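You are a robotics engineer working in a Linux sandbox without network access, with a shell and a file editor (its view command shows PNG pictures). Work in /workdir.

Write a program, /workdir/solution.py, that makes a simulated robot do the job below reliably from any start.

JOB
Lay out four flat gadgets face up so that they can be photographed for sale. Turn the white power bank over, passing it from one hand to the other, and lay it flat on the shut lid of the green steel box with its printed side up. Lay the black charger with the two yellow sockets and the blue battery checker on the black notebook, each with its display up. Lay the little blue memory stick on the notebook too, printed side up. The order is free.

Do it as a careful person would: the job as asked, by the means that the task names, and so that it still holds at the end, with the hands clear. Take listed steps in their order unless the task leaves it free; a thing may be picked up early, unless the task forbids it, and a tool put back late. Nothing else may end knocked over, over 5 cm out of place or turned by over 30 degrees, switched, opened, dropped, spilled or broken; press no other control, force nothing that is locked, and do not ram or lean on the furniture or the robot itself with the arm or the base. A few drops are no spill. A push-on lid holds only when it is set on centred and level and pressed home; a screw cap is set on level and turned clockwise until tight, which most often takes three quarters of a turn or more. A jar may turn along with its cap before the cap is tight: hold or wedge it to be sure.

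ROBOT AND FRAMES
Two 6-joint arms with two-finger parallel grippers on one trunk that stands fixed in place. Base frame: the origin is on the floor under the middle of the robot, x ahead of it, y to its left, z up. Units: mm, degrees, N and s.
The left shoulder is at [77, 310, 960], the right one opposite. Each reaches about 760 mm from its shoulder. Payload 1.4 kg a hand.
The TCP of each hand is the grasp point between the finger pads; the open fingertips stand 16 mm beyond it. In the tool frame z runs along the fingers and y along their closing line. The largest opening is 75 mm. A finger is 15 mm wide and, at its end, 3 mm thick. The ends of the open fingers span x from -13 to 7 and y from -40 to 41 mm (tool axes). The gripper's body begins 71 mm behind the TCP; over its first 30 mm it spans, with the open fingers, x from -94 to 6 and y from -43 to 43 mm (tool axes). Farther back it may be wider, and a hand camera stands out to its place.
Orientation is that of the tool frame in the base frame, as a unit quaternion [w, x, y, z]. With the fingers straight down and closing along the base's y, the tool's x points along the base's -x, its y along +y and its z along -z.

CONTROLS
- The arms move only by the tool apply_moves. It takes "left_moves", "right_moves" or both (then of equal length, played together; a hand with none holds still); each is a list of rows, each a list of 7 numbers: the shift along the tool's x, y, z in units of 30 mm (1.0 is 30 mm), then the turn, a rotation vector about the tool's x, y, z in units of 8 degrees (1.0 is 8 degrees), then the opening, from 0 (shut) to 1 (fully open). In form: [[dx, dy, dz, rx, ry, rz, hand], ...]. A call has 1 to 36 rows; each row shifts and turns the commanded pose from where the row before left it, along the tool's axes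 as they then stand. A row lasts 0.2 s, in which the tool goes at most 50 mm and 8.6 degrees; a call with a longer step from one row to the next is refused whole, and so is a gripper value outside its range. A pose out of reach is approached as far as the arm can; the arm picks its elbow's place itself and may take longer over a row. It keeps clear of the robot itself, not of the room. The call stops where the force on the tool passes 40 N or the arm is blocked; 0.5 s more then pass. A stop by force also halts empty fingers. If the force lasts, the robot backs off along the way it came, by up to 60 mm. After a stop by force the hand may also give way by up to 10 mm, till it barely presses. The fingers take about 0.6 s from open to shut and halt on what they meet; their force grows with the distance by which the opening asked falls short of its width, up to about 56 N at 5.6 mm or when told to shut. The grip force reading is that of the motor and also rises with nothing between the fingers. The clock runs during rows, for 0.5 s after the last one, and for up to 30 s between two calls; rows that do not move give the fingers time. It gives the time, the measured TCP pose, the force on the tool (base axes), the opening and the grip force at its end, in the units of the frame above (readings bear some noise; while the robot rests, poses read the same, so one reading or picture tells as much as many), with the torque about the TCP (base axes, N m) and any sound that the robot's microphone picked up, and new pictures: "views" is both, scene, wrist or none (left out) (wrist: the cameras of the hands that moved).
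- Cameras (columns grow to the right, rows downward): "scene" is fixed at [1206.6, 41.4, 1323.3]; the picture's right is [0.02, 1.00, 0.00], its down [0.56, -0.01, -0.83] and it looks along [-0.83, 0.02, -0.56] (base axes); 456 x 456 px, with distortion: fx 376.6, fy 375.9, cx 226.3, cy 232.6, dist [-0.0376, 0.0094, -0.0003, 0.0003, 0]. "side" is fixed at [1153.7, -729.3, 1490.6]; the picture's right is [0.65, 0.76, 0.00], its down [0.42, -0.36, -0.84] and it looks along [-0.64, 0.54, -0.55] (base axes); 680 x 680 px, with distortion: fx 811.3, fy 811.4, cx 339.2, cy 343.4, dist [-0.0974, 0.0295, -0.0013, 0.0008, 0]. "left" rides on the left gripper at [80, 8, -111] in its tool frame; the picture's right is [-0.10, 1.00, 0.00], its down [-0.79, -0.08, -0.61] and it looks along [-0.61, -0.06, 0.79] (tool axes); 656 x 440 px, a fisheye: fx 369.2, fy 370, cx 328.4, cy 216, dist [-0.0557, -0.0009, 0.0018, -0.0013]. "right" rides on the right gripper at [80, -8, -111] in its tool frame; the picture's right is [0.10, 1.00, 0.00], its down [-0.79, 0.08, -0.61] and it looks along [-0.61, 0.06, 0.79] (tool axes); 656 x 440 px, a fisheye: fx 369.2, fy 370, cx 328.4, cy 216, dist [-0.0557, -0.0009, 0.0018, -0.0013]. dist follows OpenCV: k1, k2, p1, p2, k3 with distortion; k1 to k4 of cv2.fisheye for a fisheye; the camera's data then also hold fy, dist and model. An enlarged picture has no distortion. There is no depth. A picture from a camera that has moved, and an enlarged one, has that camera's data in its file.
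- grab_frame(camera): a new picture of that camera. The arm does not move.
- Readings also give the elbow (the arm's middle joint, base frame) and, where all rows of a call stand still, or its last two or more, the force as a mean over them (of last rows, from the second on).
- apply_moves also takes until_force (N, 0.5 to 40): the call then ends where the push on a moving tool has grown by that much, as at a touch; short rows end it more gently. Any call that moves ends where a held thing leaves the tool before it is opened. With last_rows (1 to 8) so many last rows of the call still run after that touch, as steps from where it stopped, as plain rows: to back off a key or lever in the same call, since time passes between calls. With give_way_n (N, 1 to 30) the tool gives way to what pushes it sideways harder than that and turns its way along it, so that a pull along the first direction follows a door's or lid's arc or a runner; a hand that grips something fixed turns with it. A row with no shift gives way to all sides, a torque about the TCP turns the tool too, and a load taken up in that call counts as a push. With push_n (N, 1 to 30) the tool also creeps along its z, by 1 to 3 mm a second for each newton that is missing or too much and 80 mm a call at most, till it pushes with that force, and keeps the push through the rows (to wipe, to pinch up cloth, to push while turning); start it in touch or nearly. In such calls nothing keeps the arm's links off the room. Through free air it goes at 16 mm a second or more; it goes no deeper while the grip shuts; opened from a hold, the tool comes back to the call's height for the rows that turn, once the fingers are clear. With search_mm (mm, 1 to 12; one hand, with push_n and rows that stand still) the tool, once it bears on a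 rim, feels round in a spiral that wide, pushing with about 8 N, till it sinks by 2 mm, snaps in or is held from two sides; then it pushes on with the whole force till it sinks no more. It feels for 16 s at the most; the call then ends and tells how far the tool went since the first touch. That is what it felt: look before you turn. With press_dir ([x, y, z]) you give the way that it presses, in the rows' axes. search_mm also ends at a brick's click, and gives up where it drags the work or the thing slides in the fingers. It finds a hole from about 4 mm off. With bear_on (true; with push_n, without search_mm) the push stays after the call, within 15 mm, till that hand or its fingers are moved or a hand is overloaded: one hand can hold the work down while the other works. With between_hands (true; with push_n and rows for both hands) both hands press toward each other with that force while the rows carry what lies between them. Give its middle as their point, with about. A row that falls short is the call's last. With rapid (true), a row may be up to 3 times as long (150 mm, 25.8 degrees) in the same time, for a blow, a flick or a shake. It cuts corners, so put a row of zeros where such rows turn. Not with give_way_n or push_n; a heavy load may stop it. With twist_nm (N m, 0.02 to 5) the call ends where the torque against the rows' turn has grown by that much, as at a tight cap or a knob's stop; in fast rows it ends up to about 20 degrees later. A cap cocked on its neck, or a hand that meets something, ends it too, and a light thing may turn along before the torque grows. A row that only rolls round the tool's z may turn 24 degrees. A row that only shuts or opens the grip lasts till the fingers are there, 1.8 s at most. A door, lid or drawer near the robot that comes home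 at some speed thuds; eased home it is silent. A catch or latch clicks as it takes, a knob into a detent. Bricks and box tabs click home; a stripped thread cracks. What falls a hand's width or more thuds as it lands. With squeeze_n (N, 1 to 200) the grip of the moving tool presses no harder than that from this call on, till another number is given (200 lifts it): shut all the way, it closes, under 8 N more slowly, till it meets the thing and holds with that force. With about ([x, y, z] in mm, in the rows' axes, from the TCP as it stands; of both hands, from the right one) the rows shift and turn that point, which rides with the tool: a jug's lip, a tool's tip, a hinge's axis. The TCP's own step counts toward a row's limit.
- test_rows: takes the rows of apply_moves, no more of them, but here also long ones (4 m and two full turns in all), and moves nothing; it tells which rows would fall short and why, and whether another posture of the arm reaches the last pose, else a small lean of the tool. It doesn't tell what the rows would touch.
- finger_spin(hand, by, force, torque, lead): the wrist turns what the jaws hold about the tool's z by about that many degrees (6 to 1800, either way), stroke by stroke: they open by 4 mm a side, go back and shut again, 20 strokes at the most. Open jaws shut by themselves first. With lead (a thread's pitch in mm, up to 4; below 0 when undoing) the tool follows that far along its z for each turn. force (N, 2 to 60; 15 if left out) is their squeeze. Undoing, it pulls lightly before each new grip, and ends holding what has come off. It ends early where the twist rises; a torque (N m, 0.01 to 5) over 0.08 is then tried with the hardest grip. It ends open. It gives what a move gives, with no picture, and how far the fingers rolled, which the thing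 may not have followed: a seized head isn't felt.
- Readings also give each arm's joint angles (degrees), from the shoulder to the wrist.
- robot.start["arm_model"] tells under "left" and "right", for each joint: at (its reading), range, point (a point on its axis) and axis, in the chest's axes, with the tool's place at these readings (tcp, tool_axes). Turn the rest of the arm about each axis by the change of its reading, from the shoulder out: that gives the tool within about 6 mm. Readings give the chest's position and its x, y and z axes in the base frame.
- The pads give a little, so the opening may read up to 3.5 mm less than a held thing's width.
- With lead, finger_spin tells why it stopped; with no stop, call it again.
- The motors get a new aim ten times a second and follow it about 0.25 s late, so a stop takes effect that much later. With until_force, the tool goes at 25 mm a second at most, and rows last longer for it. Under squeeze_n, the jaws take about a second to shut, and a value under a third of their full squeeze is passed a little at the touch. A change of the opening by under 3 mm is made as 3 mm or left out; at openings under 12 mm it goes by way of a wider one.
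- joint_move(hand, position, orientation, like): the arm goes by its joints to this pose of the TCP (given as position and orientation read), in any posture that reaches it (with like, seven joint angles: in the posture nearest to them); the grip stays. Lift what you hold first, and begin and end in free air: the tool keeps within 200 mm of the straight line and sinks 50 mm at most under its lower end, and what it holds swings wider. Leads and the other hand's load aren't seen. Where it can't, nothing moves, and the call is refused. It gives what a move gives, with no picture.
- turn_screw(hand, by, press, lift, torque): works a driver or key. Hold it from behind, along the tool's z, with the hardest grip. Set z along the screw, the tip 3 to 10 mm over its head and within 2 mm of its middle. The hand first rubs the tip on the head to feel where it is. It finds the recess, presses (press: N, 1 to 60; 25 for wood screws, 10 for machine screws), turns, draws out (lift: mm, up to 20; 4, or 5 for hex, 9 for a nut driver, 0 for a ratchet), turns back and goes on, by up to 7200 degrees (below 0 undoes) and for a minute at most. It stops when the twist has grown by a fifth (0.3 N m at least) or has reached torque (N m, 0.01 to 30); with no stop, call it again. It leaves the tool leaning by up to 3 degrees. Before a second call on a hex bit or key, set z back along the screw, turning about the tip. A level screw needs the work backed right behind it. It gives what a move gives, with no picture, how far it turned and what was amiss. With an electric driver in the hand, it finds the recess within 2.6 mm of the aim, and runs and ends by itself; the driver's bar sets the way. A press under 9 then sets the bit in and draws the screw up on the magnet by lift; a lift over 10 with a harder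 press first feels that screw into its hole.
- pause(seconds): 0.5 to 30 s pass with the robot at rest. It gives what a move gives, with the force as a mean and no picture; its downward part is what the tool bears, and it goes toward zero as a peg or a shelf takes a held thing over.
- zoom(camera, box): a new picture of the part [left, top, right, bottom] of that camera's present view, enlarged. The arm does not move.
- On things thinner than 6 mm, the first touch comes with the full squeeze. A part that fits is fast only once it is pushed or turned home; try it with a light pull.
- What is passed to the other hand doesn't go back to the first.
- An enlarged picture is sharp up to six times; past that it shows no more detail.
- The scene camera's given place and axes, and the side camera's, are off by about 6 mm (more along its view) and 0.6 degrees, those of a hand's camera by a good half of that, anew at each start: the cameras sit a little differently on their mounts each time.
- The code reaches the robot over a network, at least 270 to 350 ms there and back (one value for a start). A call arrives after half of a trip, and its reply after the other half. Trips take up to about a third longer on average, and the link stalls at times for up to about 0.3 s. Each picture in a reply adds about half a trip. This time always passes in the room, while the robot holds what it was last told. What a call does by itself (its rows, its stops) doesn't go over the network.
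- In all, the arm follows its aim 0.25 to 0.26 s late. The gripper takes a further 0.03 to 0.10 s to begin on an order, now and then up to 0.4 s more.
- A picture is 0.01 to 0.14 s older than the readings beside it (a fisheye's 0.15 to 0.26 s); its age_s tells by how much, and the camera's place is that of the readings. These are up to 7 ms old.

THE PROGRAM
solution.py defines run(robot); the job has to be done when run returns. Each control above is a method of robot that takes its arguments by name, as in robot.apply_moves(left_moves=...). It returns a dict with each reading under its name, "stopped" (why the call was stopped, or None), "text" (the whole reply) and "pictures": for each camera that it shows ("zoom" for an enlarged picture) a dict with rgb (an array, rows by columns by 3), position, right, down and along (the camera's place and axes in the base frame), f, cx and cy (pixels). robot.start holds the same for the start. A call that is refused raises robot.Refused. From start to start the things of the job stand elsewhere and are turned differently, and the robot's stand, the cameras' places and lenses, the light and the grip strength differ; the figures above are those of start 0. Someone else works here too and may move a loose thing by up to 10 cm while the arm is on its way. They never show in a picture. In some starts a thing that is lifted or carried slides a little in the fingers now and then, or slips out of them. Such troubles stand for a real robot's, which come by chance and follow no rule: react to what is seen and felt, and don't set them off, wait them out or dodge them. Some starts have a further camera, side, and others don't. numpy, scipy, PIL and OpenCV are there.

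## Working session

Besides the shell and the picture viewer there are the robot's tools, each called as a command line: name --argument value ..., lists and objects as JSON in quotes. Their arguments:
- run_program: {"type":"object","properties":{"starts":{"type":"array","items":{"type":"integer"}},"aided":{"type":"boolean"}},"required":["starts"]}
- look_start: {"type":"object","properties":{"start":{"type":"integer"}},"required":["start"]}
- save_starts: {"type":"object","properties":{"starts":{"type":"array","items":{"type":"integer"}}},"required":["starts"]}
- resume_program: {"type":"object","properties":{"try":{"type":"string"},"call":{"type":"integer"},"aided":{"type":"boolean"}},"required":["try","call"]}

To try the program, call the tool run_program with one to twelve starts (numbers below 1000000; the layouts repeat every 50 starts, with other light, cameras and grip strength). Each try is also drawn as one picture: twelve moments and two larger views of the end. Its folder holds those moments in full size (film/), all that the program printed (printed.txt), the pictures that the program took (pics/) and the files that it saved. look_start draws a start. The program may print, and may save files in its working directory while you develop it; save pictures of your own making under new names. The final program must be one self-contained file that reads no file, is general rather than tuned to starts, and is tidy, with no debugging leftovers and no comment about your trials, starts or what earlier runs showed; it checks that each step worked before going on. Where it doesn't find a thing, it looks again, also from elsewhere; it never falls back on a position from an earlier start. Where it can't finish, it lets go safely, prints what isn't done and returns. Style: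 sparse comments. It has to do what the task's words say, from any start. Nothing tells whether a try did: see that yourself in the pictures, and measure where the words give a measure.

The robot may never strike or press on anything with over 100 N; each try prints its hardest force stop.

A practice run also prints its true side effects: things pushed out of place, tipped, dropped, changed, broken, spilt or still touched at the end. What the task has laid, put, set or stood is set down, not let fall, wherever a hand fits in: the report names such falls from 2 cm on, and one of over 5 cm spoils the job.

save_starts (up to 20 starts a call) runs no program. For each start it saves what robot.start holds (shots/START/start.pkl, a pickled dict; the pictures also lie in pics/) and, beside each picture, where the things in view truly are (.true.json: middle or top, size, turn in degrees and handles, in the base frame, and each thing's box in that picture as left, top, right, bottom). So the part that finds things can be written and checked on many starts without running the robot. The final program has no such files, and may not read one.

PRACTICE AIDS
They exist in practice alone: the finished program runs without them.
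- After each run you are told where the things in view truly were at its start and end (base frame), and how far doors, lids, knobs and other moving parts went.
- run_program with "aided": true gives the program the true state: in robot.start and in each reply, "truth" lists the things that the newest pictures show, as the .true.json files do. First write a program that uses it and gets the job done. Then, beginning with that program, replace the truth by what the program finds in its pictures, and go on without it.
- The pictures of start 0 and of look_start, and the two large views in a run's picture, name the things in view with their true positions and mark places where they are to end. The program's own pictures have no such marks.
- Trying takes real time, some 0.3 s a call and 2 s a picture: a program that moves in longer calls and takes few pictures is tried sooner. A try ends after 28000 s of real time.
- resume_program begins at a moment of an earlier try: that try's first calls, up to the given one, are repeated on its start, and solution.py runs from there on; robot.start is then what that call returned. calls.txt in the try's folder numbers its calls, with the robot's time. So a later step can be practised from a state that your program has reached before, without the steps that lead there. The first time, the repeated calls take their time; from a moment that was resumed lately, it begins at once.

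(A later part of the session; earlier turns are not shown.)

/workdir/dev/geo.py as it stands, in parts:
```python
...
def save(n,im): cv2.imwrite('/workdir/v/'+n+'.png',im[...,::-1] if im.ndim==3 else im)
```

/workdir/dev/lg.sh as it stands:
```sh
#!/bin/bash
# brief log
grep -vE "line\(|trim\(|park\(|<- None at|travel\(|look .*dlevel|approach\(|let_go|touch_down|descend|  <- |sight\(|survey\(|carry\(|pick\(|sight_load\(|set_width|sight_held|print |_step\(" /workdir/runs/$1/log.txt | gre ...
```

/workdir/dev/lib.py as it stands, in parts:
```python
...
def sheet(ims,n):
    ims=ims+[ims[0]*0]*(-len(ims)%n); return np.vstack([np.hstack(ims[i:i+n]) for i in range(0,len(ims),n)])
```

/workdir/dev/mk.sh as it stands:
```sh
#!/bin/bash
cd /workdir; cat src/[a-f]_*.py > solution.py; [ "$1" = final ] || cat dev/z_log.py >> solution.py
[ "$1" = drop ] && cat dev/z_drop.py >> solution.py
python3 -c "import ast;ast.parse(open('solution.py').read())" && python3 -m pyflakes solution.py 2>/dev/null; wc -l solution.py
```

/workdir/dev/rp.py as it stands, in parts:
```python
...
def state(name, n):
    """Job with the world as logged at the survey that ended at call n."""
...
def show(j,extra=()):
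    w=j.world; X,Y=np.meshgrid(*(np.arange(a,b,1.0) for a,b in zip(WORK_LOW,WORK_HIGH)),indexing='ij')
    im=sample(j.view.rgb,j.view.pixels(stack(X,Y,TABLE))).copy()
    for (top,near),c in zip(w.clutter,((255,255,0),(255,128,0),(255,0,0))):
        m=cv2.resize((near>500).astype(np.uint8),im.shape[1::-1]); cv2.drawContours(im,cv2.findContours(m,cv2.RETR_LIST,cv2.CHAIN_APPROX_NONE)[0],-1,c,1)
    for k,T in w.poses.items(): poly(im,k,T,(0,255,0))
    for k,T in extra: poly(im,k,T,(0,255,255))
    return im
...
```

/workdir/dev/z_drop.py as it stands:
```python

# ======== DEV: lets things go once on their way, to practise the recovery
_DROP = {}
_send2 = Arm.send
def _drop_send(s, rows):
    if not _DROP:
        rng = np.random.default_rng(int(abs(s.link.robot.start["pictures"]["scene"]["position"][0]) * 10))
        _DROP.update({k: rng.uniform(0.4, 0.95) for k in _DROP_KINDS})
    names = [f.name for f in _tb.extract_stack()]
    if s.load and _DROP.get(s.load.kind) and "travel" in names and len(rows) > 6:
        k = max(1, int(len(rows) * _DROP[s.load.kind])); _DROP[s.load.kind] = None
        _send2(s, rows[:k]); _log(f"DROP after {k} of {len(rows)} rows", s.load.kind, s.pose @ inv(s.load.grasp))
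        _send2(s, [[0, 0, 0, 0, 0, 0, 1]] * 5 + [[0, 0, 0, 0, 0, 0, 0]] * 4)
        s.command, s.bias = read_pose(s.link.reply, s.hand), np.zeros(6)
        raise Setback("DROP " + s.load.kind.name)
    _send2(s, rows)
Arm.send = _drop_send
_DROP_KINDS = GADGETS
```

```bash
cd /workdir && for s in 233 234; do echo == $s; cat runs/030_start$s/printed.txt | cut -c1-200 | uniq -c | head -40; done; dev/lg.sh 030_start233 150 | sed -n '1,200p' | grep -n "DROP" ; cat dev/h5.py | head -40
```

```text
== 233
      1 Setback: DROP memory stick
      1 Setback: the memory stick was moved
      1 Setback: DROP checker
      1 Setback: DROP charger
     11 Setback: the charger isn't where it was
      1 Not done: the charger doesn't lie on the notebook; the checker wasn't found
      1 calls 481 t 982
== 234
      1 Setback: DROP memory stick
      1 Setback: the checker was moved
      1 Setback: DROP checker
      1 Setback: DROP charger
      3 Setback: there is no way to take the memory stick to the notebook
      1 Not done: the memory stick wasn't found
      1 calls 440 t 811
13:21 DROP after 10 of 17 rows memory stick [481.2 -247.4 786.8 y14.4]
14:22 !! travel: Setback DROP memory stick
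47:94 DROP after 13 of 25 rows checker [449.4 -98.0 776.8 y157.4]
48:95 !! travel: Setback DROP checker
61:140 DROP after 13 of 19 rows charger ([ 581.7 -176.   814.3] [  3.7  -0.8 163.8])
62:141 !! travel: Setback DROP charger
from lib import *
import re
def picindex(run):
    pics=[f for f in sorted(glob.glob(run+'/pics/*.png'),key=lambda f:int(f.split('/')[-1].split('_')[0])) if not f.split('/')[-1].startswith('000_')]
    ns=[int(l.split()[0]) for l in open(run+'/calls.txt') if 'grab_frame' in l or 'zoom' in l]
    return dict(zip(ns,[f[:-4] for f in pics]))
def carries(pat):
    for run in sorted(glob.glob('/workdir/runs/'+pat)):
        d=pickle.load(open(run+'/looks.pkl','rb')); idx=picindex(run)
        for L in d['looks']:
            if L['load']:
                k=[k for k in KINDS if k.name==L['load'][0]][0]; mount=d['arms'][L['hand']][0]
                yield dict(name=run.split('start')[-1]+':%d'%L['n'],kind=k,grasp=L['load'][1],mount=mount,camera=L['camera'],pic=load(idx[L['n']]),hand=L['hand'])
def box(im,c,G,col):
    k=c['kind']; h=np.array(k.size)/2; C=grid(*zip(-h,h)); segs=[(a,b) for a in C for b in C if np.count_nonzero(a-b)==1 and (a[2]>0 and b[2]>0)]
    for x0,x1,y0,y1 in k.marks[:1]:
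        r=np.array([[x0,y0,h[2]],[x1,y0,h[2]],[x1,y1,h[2]],[x0,y1,h[2]],[x0,y0,h[2]]]); segs+=list(zip(r,r[1:]))
    for a,b in segs:
        uv,_=project(c['pic'],place(inv(c['mount'])@inv(G),a+(b-a)*np.linspace(0,1,12)[:,None])); cv2.polylines(im,[uv.astype(np.int32)],False,col,1)
if __name__=='__main__':
    ims=[]
    for c in carries(sys.argv[1]):
        im=c['pic']['rgb'].copy(); box(im,c,c['grasp'],(255,0,0)); im=cv2.resize(im[:300,150:510],None,fx=0.55,fy=0.55,interpolation=cv2.INTER_AREA); cv2.putText(im,c['name'],(2,160),0,0.45,(255,255,0),1); ims.append(im)
    print(len(ims)); save('h5',sheet(ims,8))
```

```bash
cd /workdir && cat src/a_geom.py src/b_camera.py
```

```text
"""Lays three gadgets on the notebook and turns the power bank over onto the box lid."""
import itertools
from collections import Counter
from dataclasses import dataclass

import cv2
import numpy as np
from scipy.optimize import least_squares
from scipy.spatial.transform import Rotation

TABLE = 720.0
UP = np.array([0.0, 0.0, 1.0])
SIDE = {"left": 1, "right": -1}


# ---------------------------------------------------------------- geometry

def turn(vector):
    return Rotation.from_rotvec(np.asarray(vector, float), degrees=True).as_matrix()


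def turn_vector(R):
    return Rotation.from_matrix(R).as_rotvec(degrees=True)


def about(axis, degrees):
    c, s = np.cos(np.radians(degrees)), np.sin(np.radians(degrees))
    i, j = (axis + 1) % 3, (axis + 2) % 3
    R = np.zeros(np.shape(degrees) + (3, 3))
    R[..., axis, axis] = 1
    R[..., i, i], R[..., i, j], R[..., j, i], R[..., j, j] = c, -s, s, c
    return R


def frame(R=np.eye(3), p=(0, 0, 0)):
    R, p = np.asarray(R), np.asarray(p)
    T = np.zeros(np.broadcast_shapes(R.shape[:-2], p.shape[:-1]) + (4, 4))
    T[..., :3, :3], T[..., :3, 3], T[..., 3, 3] = R, p, 1
    return T


def stack(*parts):
    return np.stack(np.broadcast_arrays(*parts), -1).astype(float)


def flat(x, y, z, yaw):
    return frame(about(2, yaw), stack(x, y, z))


def yaw_of(T):
    return np.degrees(np.arctan2(T[..., 1, 0], T[..., 0, 0]))


def place(T, points):
    return points @ np.swapaxes(T[..., :3, :3], -1, -2) + T[..., None, :3, 3]


def shifted(T, by):
    return frame(T[..., :3, :3], T[..., :3, 3] + by)


def tool_frame(p, azimuth, tilt):
    """Fingers down, leaning out by tilt toward azimuth."""
    return frame(about(2, azimuth) @ about(1, 180 - np.asarray(tilt)), p)


def grid(*axes):
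    return np.stack(np.meshgrid(*axes, indexing="ij"), -1).reshape(-1, len(axes)).astype(float)


def spread(half, step):
    n = int(half / step + 1e-6)
    return np.arange(-n, n + 1) * step


def distance(A, B):
    return np.linalg.norm(A[..., :3, 3] - B[..., :3, 3], axis=-1)


def inv(T):
    R = np.swapaxes(T[..., :3, :3], -1, -2)
    return frame(R, -(R @ T[..., :3, 3:])[..., 0])


# ---------------------------------------------------------------- arm model

WRIST = np.array([44.0, 0.0, 166.3])
FLANGE = about(1, 90)
UPPER_ARM, FOREARM, FOREARM_BEND, PALM, SHOULDER = 264.0, 252.2, 13.76, 74.0, 20.0
JOINT_LOW = np.array([-140, -88, FOREARM_BEND, -88, -88, -118])
JOINT_HIGH = np.array([140, 118, 175, 88, 88, 118])


def arm_root(hand):
    return np.array([60.0, 300.0 * SIDE[hand], 960.0])


def joints_of(hand, T):
    R = T[..., :3, :3]
    w = T[..., :3, 3] - R @ WRIST - arm_root(hand)
    swing = np.degrees(np.arctan2(w[..., 1], w[..., 0]))
    M = about(2, -swing) @ R @ FLANGE.T
    pitch = np.arctan2(-M[..., 2, 0], M[..., 0, 0])
    out = np.hypot(w[..., 0], w[..., 1]) - SHOULDER - PALM * np.cos(pitch)
    rise = w[..., 2] + PALM * np.sin(pitch)
    cosine = (out ** 2 + rise ** 2 - UPPER_ARM ** 2 - FOREARM ** 2) / (2 * UPPER_ARM * FOREARM)
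    bend = np.arccos(np.clip(cosine, -1, 1))
    lift = np.degrees(np.arctan2(out, rise) - np.arctan2(FOREARM * np.sin(bend), UPPER_ARM + FOREARM * np.cos(bend)))
    elbow = np.degrees(bend) + FOREARM_BEND
    return stack(swing, lift, elbow, np.degrees(pitch) + 90 - lift - elbow,
                 np.degrees(np.arcsin(np.clip(M[..., 1, 0], -1, 1))),
                 np.degrees(np.arctan2(-M[..., 1, 2], M[..., 1, 1])))


def tool_of(hand, q):
    swing, lift, elbow, wrist, yaw, roll = np.moveaxis(q, -1, 0)
    angles = np.radians(stack(lift, lift + elbow - FOREARM_BEND, lift + elbow + wrist))
    lengths = np.array([UPPER_ARM, FOREARM, PALM])
    w = stack(SHOULDER + np.sin(angles) @ lengths, 0, np.cos(angles) @ lengths)
    R = about(2, swing) @ about(1, lift + elbow + wrist - 90) @ about(2, yaw) @ about(0, roll) @ FLANGE
    return frame(R, arm_root(hand) + (about(2, swing) @ w[..., None])[..., 0] + R @ WRIST)


def joint_room(q):
    """Degrees left to the nearest joint limit; a stretched elbow counts as one."""
    return np.minimum((q - JOINT_LOW) * [1, 1, 0.4, 1, 1, 1] - [0, 0, 4, 0, 0, 0], JOINT_HIGH - q).min(-1)


def levers(q):
    """How far the hand's middle stands out from each joint that bears its weight, in metres."""
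    lift, elbow, wrist = np.moveaxis(np.radians(q[..., 1:4]), -1, 0)
    hand = (PALM + 66) * np.sin(lift + elbow + wrist)
    fore = hand + FOREARM * np.sin(lift + elbow - np.radians(FOREARM_BEND))
    return stack(0, fore + UPPER_ARM * np.sin(lift), fore, hand, 0, 0) / 1000


def read_pose(reply, hand):
    w, x, y, z = reply[hand + "_orientation"]
    return frame(Rotation.from_quat([x, y, z, w]).as_matrix(), reply[hand + "_position"])


def rows_between(poses, grip):
    steps = np.linalg.norm(twist(poses[:-1], poses[1:]).reshape(-1, 2, 3), axis=2)
    counts = 1 + (steps / [48, 8.3]).max(1).astype(int)
    poses = np.concatenate([poses[:1], *(between(a, b, np.arange(1, n + 1) / n)
                                         for a, b, n in zip(poses, poses[1:], counts))])
    steps = inv(poses[:-1]) @ poses[1:]
    return np.c_[steps[:, :3, 3] / 30, turn_vector(steps[:, :3, :3]) / 8, np.full(len(steps), grip)].tolist()


def between(A, B, s):
    s = np.asarray(s)[:, None]
    return frame(A[:3, :3] @ turn(s * turn_vector(A[:3, :3].T @ B[:3, :3])), A[:3, 3] + s * (B[:3, 3] - A[:3, 3]))


def twist(A, B):
    """Shift and turn, in base axes, that lead from A to B."""
    return np.concatenate([B[..., :3, 3] - A[..., :3, 3], turn_vector(B[..., :3, :3] @ inv(A)[..., :3, :3])], -1)


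def twisted(T, by):
    return frame(turn(by[..., 3:]) @ T[..., :3, :3], T[..., :3, 3] + by[..., :3])


# ---------------------------------------------------------------- cameras

MAT_PITCH = 14.05
MAT_WAVES = np.array([k / MAT_PITCH * about(2, a)[:2, 0] for k, first in ((3, 0), (3 ** 0.5, 30))
                      for a in (first, first + 60, first + 120)])
WORK_LOW, WORK_HIGH = np.array([170.0, -560.0]), np.array([830.0, 420.0])

# Rim of a finger as its camera sees it, in tool axes; y counts outward from the pad.
FINGER_RIM = np.array([[13, 18.3, -58.2], [7, 7, -15], [6.7, 2, 12.9], [6.3, 0, 13.3], [-3.7, 0, 15.2],
                       [-24.7, 1.3, -1]])
FINGER_HULL = np.r_[FINGER_RIM, [[-47, 0, -31], [-94, 0, -65], [-94, 28, -65], [13, 28, -65]]]
PALM_HULL = grid((-94, 10), (-45, 45), (-67, -100))


def camera_of(picture):
    u, _, vt = np.linalg.svd(np.array([picture["right"], picture["down"], picture["along"]], float).T)
    return frame(u @ vt, picture["position"])


def camera_mount(hand):
    R = Rotation.from_matrix([[0.0971, -0.7871, -0.6092], [0.9953, 0.0768, 0.0594], [0, -0.6121, 0.7908]]).as_matrix()
    if hand == "left":
        R = np.diag([1, -1, 1]) @ R @ np.diag([-1, 1, 1])
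    return frame(R, [80, 8 * SIDE[hand], -111])


def project(picture, points):
    """Pixels of points given in camera axes, and whether the picture holds them."""
    x, y, z = np.moveaxis(points, -1, 0)
    r = np.hypot(x, y) + 1e-9
    k = picture.get("dist")
    if picture.get("model") == "fisheye":
        t = np.arctan2(r, z)
        t2 = t * t
        scale = t * (1 + t2 * (k[0] + t2 * (k[1] + t2 * (k[2] + t2 * k[3])))) / r
    else:
        scale = 1 / np.maximum(z, 1)
        if k is not None:
            r2 = (r * scale) ** 2
            scale = scale * (1 + r2 * (k[0] + r2 * k[1]))
    u, v = picture["cx"] + picture["f"] * x * scale, picture["cy"] + picture.get("fy", picture["f"]) * y * scale
    rows, columns = picture["rgb"].shape[:2]
    inside = (z > 0.2 * r) & (u > 1) & (u < columns - 2) & (v > 1) & (v < rows - 2)
    return np.stack([u, v], -1).astype(np.float32), inside


def sample(image, pixels, mode=cv2.INTER_LINEAR):
    pixels = np.asarray(pixels, np.float32)
    count = pixels.size // 2
    packed = np.zeros((-(-count // 1024) * 1024, 2), np.float32)
    packed[:count] = pixels.reshape(-1, 2)
    values = cv2.remap(image, packed.reshape(-1, 1024, 2), None, mode)
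    return values.reshape((-1,) + image.shape[2:])[:count].reshape(pixels.shape[:-1] + image.shape[2:])


def blur(image, sigma):
    return cv2.GaussianBlur(np.asarray(image, np.float32), (0, 0), sigma)


def ramp(value, low, high):
    return np.clip((value - low) / (high - low), 0, 1).astype(np.float32)


def disc(size):
    size = 2 * max(1, round(size / 2)) + 1
    return cv2.getStructuringElement(cv2.MORPH_ELLIPSE, (size, size))


def log_gray(picture):
    return np.log(picture["rgb"].mean(2, dtype=np.float32) + 10)


def zoom_boxes(picture):
    """Boxes that cover the work area at a little over a pixel a millimetre."""
    camera = camera_of(picture)
    x, y = grid(*[np.arange(a, b + 1, 20) for a, b in zip(WORK_LOW + 20, WORK_HIGH)]).T
    tops = grid(np.arange(260, 600, 20), np.arange(100, 400, 20), (TABLE + 75,))
    uv, inside = project(picture, place(inv(camera), np.r_[stack(x, y, TABLE), tops]))
    uv, limit = uv[inside], np.array(picture["rgb"].shape[1::-1])
    ray = np.r_[(WORK_LOW + WORK_HIGH) / 2, TABLE] - camera[:3, 3]
    size = int(min(limit.min(), limit[0] * 1.1 * picture["f"] * -ray[2] / (ray @ ray)))
    low, high = uv.min(0), uv.max(0)
    counts = np.ceil((high - low - 6) / (size - 6)).astype(int)
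    corners = np.clip(grid(*map(np.linspace, low, high - size, counts)), 0, limit - size).astype(int)
    return [[*c.tolist(), *(c + size).tolist()] for c in corners if ((uv > c) & (uv < c + size)).all(1).sum() > 10]


def stitch(tiles):
    f = np.mean([t["f"] for t in tiles])
    shape = np.array(tiles[0]["rgb"].shape[1::-1])
    low = np.min([-np.array([t["cx"], t["cy"]]) * f / t["f"] for t in tiles], 0)
    high = np.max([(shape - [t["cx"], t["cy"]]) * f / t["f"] for t in tiles], 0)
    size = tuple((high - low).astype(int).tolist())
    across, down = (np.minimum(np.arange(n), np.arange(n)[::-1]).astype(np.float32) for n in shape)
    fade, total, weight = np.minimum(down[:, None], across), 0, 0
    for t in tiles:
        k = f / t["f"]
        M = np.array([[k, 0, -t["cx"] * k - low[0]], [0, k, -t["cy"] * k - low[1]]])
        w = cv2.warpAffine(fade, M, size)
        rgb = cv2.warpAffine(t["rgb"], M, size, flags=cv2.INTER_CUBIC, borderMode=cv2.BORDER_REPLICATE)
        total, weight = total + rgb * w[..., None], weight + w
    rgb = (total / np.maximum(weight, 1e-3)[..., None]).astype(np.uint8)
    return dict(rgb=rgb, f=f, cx=-low[0], cy=-low[1], blind=(weight < 1).astype(np.uint8))


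def finger_points(points, width, side):
    return (points + [0, width / 2, 0]) * [1, side, 1]


def mask_hand(picture, mount, width, load=None):
    """Marks the gripper, and what it holds, as blind spots of a hand's picture."""
    blind = np.zeros(picture["rgb"].shape[:2], np.uint8)
    fingers = [finger_points(FINGER_HULL, width, side) for side in (-1, 1)]
    for hull in [PALM_HULL, *fingers] + ([] if load is None else [load]):
        dense = (hull[:, None, None] + (hull - hull[:, None])[:, :, None] * np.linspace(0, 1, 6)[:, None])
        uv, _ = project(picture, place(inv(mount), dense.reshape(-1, 3)))
        cv2.fillConvexPoly(blind, cv2.convexHull(uv.astype(np.int32)), 1)
    return dict(picture, blind=cv2.dilate(blind, disc(6)))


def fit_mount(hand, shots):
    """Where a hand's camera sits, from the outline of the fingers in (picture, opening) pairs."""
    mount = camera_mount(hand)
    pieces = [(a + (b - a) * (np.arange(n)[:, None] + 0.5) / n, (b - a) * 0.01)
              for a, b, n in zip(FINGER_RIM[:-1], FINGER_RIM[1:], (30, 30, 10, 10, 30))]
    rim = np.concatenate([np.stack([p, p + step], 1) for p, step in pieces])
    shift = np.zeros(3)
    for step, reach, depth, gap in ((0.75, 9, 12, 1.4), (0.3, 1.2, 2.4, 1), (0.15, 0.45, 0.9, 1)):
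        shifts = shift + grid(spread(reach, step), spread(reach, step), spread(depth, 2 * step))
        score = 0
        for (picture, width), side in itertools.product(shots, (-1, 1)):
            gray = blur(log_gray(picture), 0.7 * gap)
            uv, _ = project(picture, place(inv(mount), finger_points(rim, width, side)) - shifts[:, None, None])
            along = uv[..., 1, :] - uv[..., 0, :]
            out = gap * along[..., ::-1] * [-side, side] / np.linalg.norm(along, axis=-1, keepdims=True)
            contrast = sample(gray, uv[..., 0, :] + out) - sample(gray, uv[..., 0, :] - out)
            runs = np.clip(contrast, -0.25, 0.25).reshape(len(shifts), -1, 10).mean(-1)
            score = score + np.maximum(runs, -0.7 * runs).mean(-1)   # the ground may be darker than the fingers
        shift = shifts[score.argmax()]
    return mount @ frame(p=shift)


def on_plane(picture, camera, X, Y, z):
    uv, inside = project(picture, ((stack(X, Y, z) - camera[:3, 3]) @ camera[:3, :3]).astype(np.float32))
    if "blind" in picture:
        inside &= sample(picture["blind"], uv, cv2.INTER_NEAREST) == 0
    return uv, inside


def sharp_zone(picture, camera, least):
    """Coarse cells of the table that the picture shows with so many pixels a square millimetre."""
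    X, Y = np.meshgrid(np.arange(150, 950, 10.0), np.arange(-650, 650, 10.0), indexing="ij")
    uv, inside = on_plane(picture, camera, X, Y, TABLE)
    a, b = np.gradient(uv, 10.0, axis=(0, 1))
    inside &= np.abs(a[..., 0] * b[..., 1] - a[..., 1] * b[..., 0]) > least
    return stack(X[inside], Y[inside])


def mat_response(gray, seen, low):
    """Strength and phase of each wave of the mat's pattern, in cells of 4 mm, from a 1 mm top view."""
    def cells(image):
        return blur(cv2.resize(image, (image.shape[1] // 4, image.shape[0] // 4), interpolation=cv2.INTER_AREA), 1.6)

    detail = (gray - blur(gray, 3)) * seen
    energy = np.sqrt(cells(detail * detail)) + 0.02
    x, y = (low[i] + np.arange(gray.shape[i]) for i in (0, 1))
    waves = []
    for kx, ky in MAT_WAVES:
        carrier = np.outer(*(np.exp(-2j * np.pi * phase).astype(np.complex64) for phase in (kx * x, ky * y)))
        waves.append((cells(detail * carrier.real) + 1j * cells(detail * carrier.imag)) / energy)
    waves = np.array(waves)
    return waves, ramp(np.linalg.norm(waves, axis=0), 0.25, 0.4)


def level_camera(picture, camera):
    """True turn and height of a camera, from the regular pattern of the mat; None where that isn't clear."""
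    zone = sharp_zone(picture, camera, 0.35)
    if len(zone) < 40 or np.ptp(zone, axis=0).min() < 60:
        return None
    low, cells = zone.min(0), (np.ptp(zone, axis=0) // 4).astype(int)
    X, Y = np.meshgrid(*(low[i] + np.arange(4 * cells[i]) for i in (0, 1)), indexing="ij")
    gray, camera = log_gray(picture), camera.copy()
    if camera[2, 3] - TABLE < 150:
        gray = blur(gray, 0.8)
    for lag in (2, 2, 2, 5, 12, 25, None):
        uv, seen = on_plane(picture, camera, X, Y, TABLE)
        waves, weight = mat_response(cv2.remap(gray, uv, None, cv2.INTER_CUBIC, borderMode=cv2.BORDER_REPLICATE),
                                     seen, low)
        waves = waves * weight
        if lag is None:
            order = np.abs(waves[:3].sum((1, 2))) / (np.abs(waves[:3]).sum((1, 2)) + 1e-6)
            return camera if order.mean() > 0.85 and weight.sum() > 250 else None
        ray = stack(X[::4, ::4] + 1.5, Y[::4, ::4] + 1.5, TABLE) - camera[:3, 3]
        slope = ray[..., :2] / ray[..., 2:]
        moves = [np.cross(axis, ray) for axis in np.eye(3)] + [UP]
        phase = 2 * np.pi * np.einsum("kc,xycp->kxyp", MAT_WAVES,
                                      np.stack([m[..., :2] - slope * m[..., 2:] for m in moves], -1))
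        A, change = [], []
        for a, b in ((np.s_[:, :-lag:2, ::2], np.s_[:, lag::2, ::2]), (np.s_[:, ::2, :-lag:2], np.s_[:, ::2, lag::2])):
            product = waves[b] * waves[a].conj()
            strong = np.abs(product) > 0.005
            A.append((phase[b] - phase[a])[strong])
            change.append(product[strong])
        A, change = np.concatenate(A), np.concatenate(change)
        if len(change) >= 100:
            x = robust_solve(A, np.angle(change), np.abs(change), 0.2, np.diag([1, 1, 1, 1e-5]))
            camera = frame(turn(np.degrees(x[:3])) @ camera[:3, :3], camera[:3, 3] + x[3] * UP)


def robust_solve(A, b, weight, scale, prior, pull=0):
    w = weight
    for _ in range(5):
        x = np.linalg.solve((A.T * w) @ A + prior, (A.T * w) @ b + pull)
        w = weight / (1 + ((b - A @ x) / scale) ** 2)
    return x
```

```bash
cd /workdir/dev && cat lib.py | head -50; cat > t30.py <<'E'
from rp import *
ims=[]
for a in sys.argv[1:]:
    name,n=a.split(':'); j=state(name,int(n)); im=show(j)[:520,:]
    cv2.putText(im,a,(2,20),0,0.6,(255,255,0),2); ims.append(cv2.resize(im,None,fx=0.7,fy=0.7,interpolation=cv2.INTER_AREA))
save('a',sheet(ims,2))
E
python3 t30.py 030/233:200 030/234:100 030/251:200 030/239:200 030/237:60 022/170:150
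```

```text
import glob,json,pickle,time,sys,os
src=''.join(open(f).read() for f in sorted(glob.glob('/workdir/src/[a-y]_*.py')))
open('/tmp/sol.py','w').write(src); sys.path.insert(0,'/tmp')
from sol import *
import sol
from geo import truth,start,load,save
np.set_printoptions(precision=2,suppress=True,linewidth=220)
SS=[0,3,5,10,11,12,13,15,17,20,26,27]
NAMES={CHARGER:'black dual charger',CHECKER:'blue battery checker',STICK:'usb stick',BANK:'power bank',NOTEBOOK:'notebook',BOX:'green steel battery box'}
def truepose(th,k):
    t=th[NAMES[k]]; return flat(*t['centre'],t['yaw']+(90 if k in(BANK,NOTEBOOK) else 0))@frame(p={STICK:(-6,0,0),NOTEBOOK:(0,-3.5,0),BOX:(0,7,0)}.get(k,(0,0,0)))
def survey(s):
    f=f'/tmp/sv{s}.pkl'
    if not os.path.exists(f):
        t=[load(f[:-4]) for f in sorted(glob.glob(f'/workdir/runs/005_start{s}/pics/*_zoom.png'))]; p=stitch(t); pickle.dump((p,level_camera(p,camera_of(t[0]))),open(f,'wb'))
    return pickle.load(open(f,'rb'))
def draw(im,view,k,T,col=(255,0,0)):
    rim,_=outline(k,T,view.eye,4)
    for u in view.pixels(rim): cv2.circle(im,(int(round(u[0])),int(round(u[1]))),0,col,-1)
    u=view.pixels(place(T,np.array([[0,0,k.size[2]/2],[k.size[0]/2,0,k.size[2]/2]]))).round().astype(int); cv2.line(im,tuple(u[0].tolist()),tuple(u[1].tolist()),col,1)
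def g3(a): return np.repeat((np.clip(a,0,1)*255).astype(np.uint8)[...,None],3,2)
def regsurvey(s):
    p,cam=survey(s); v=View(p,cam,WORK_LOW-[60,0],WORK_HIGH,1); G=truepose(truth(s),BANK); T=max(candidates(v,v.seen,BANK),key=lambda c:c[1])[0]
    cam=shifted(cam,np.r_[(G-T)[:2,3],0]); return p,cam
def sheet(ims,n):
    ims=ims+[ims[0]*0]*(-len(ims)%n); return np.vstack([np.hstack(ims[i:i+n]) for i in range(0,len(ims),n)])
```

View /workdir/v/a.png

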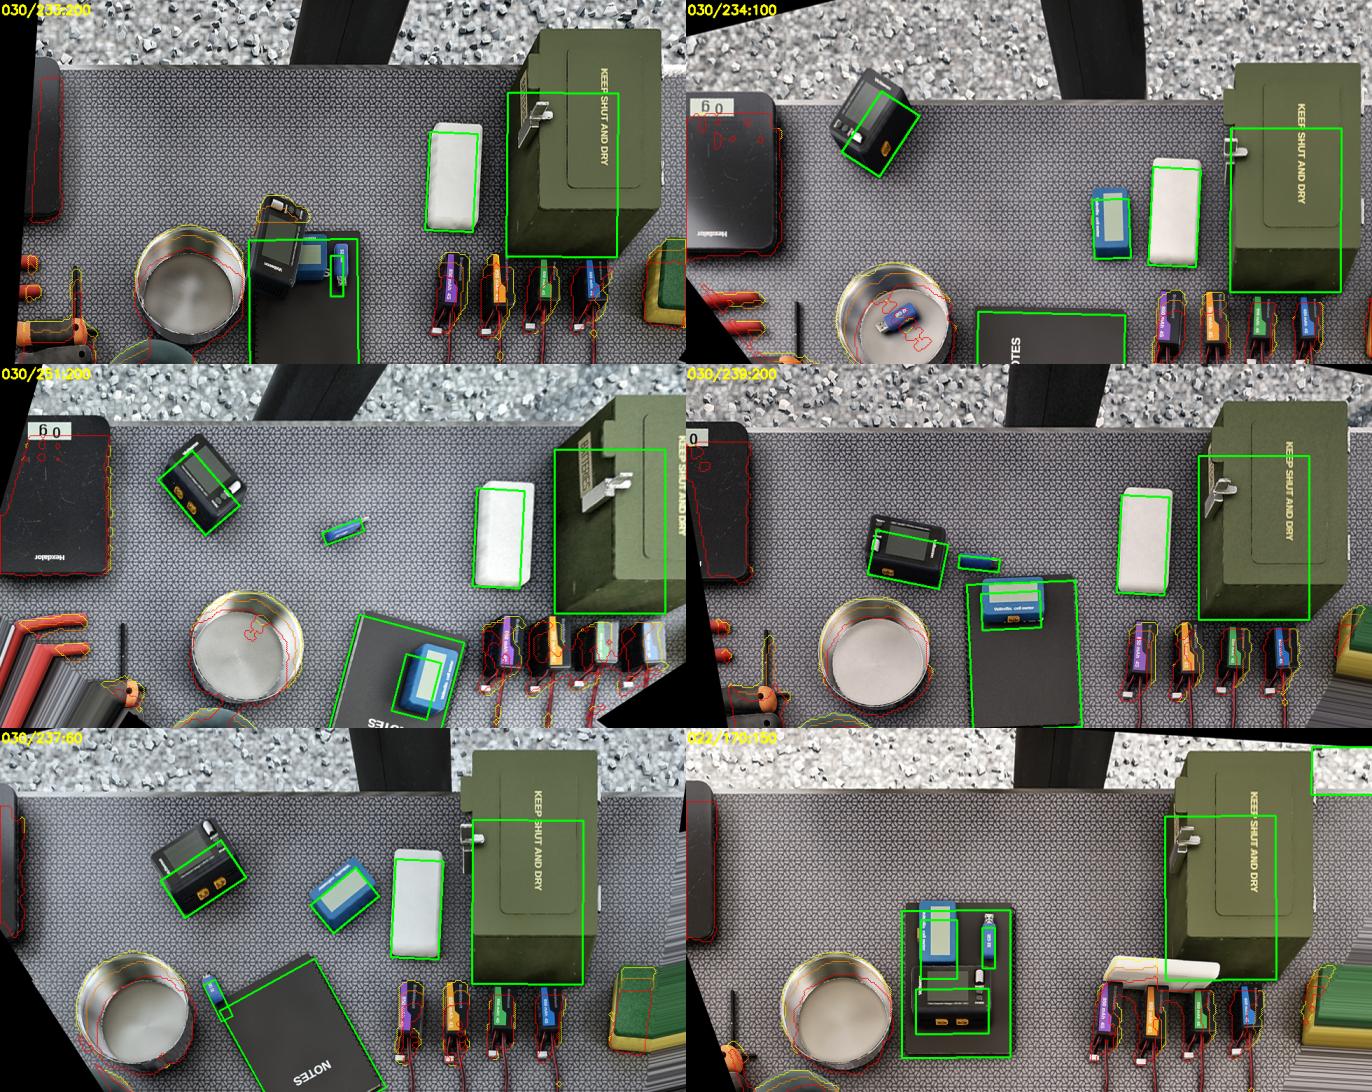

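```bash
cd /workdir && dev/mk.sh && grep -c "DROP" solution.py; cp -r src /workdir/src_bak_031
```

```text
1938 solution.py
0
```

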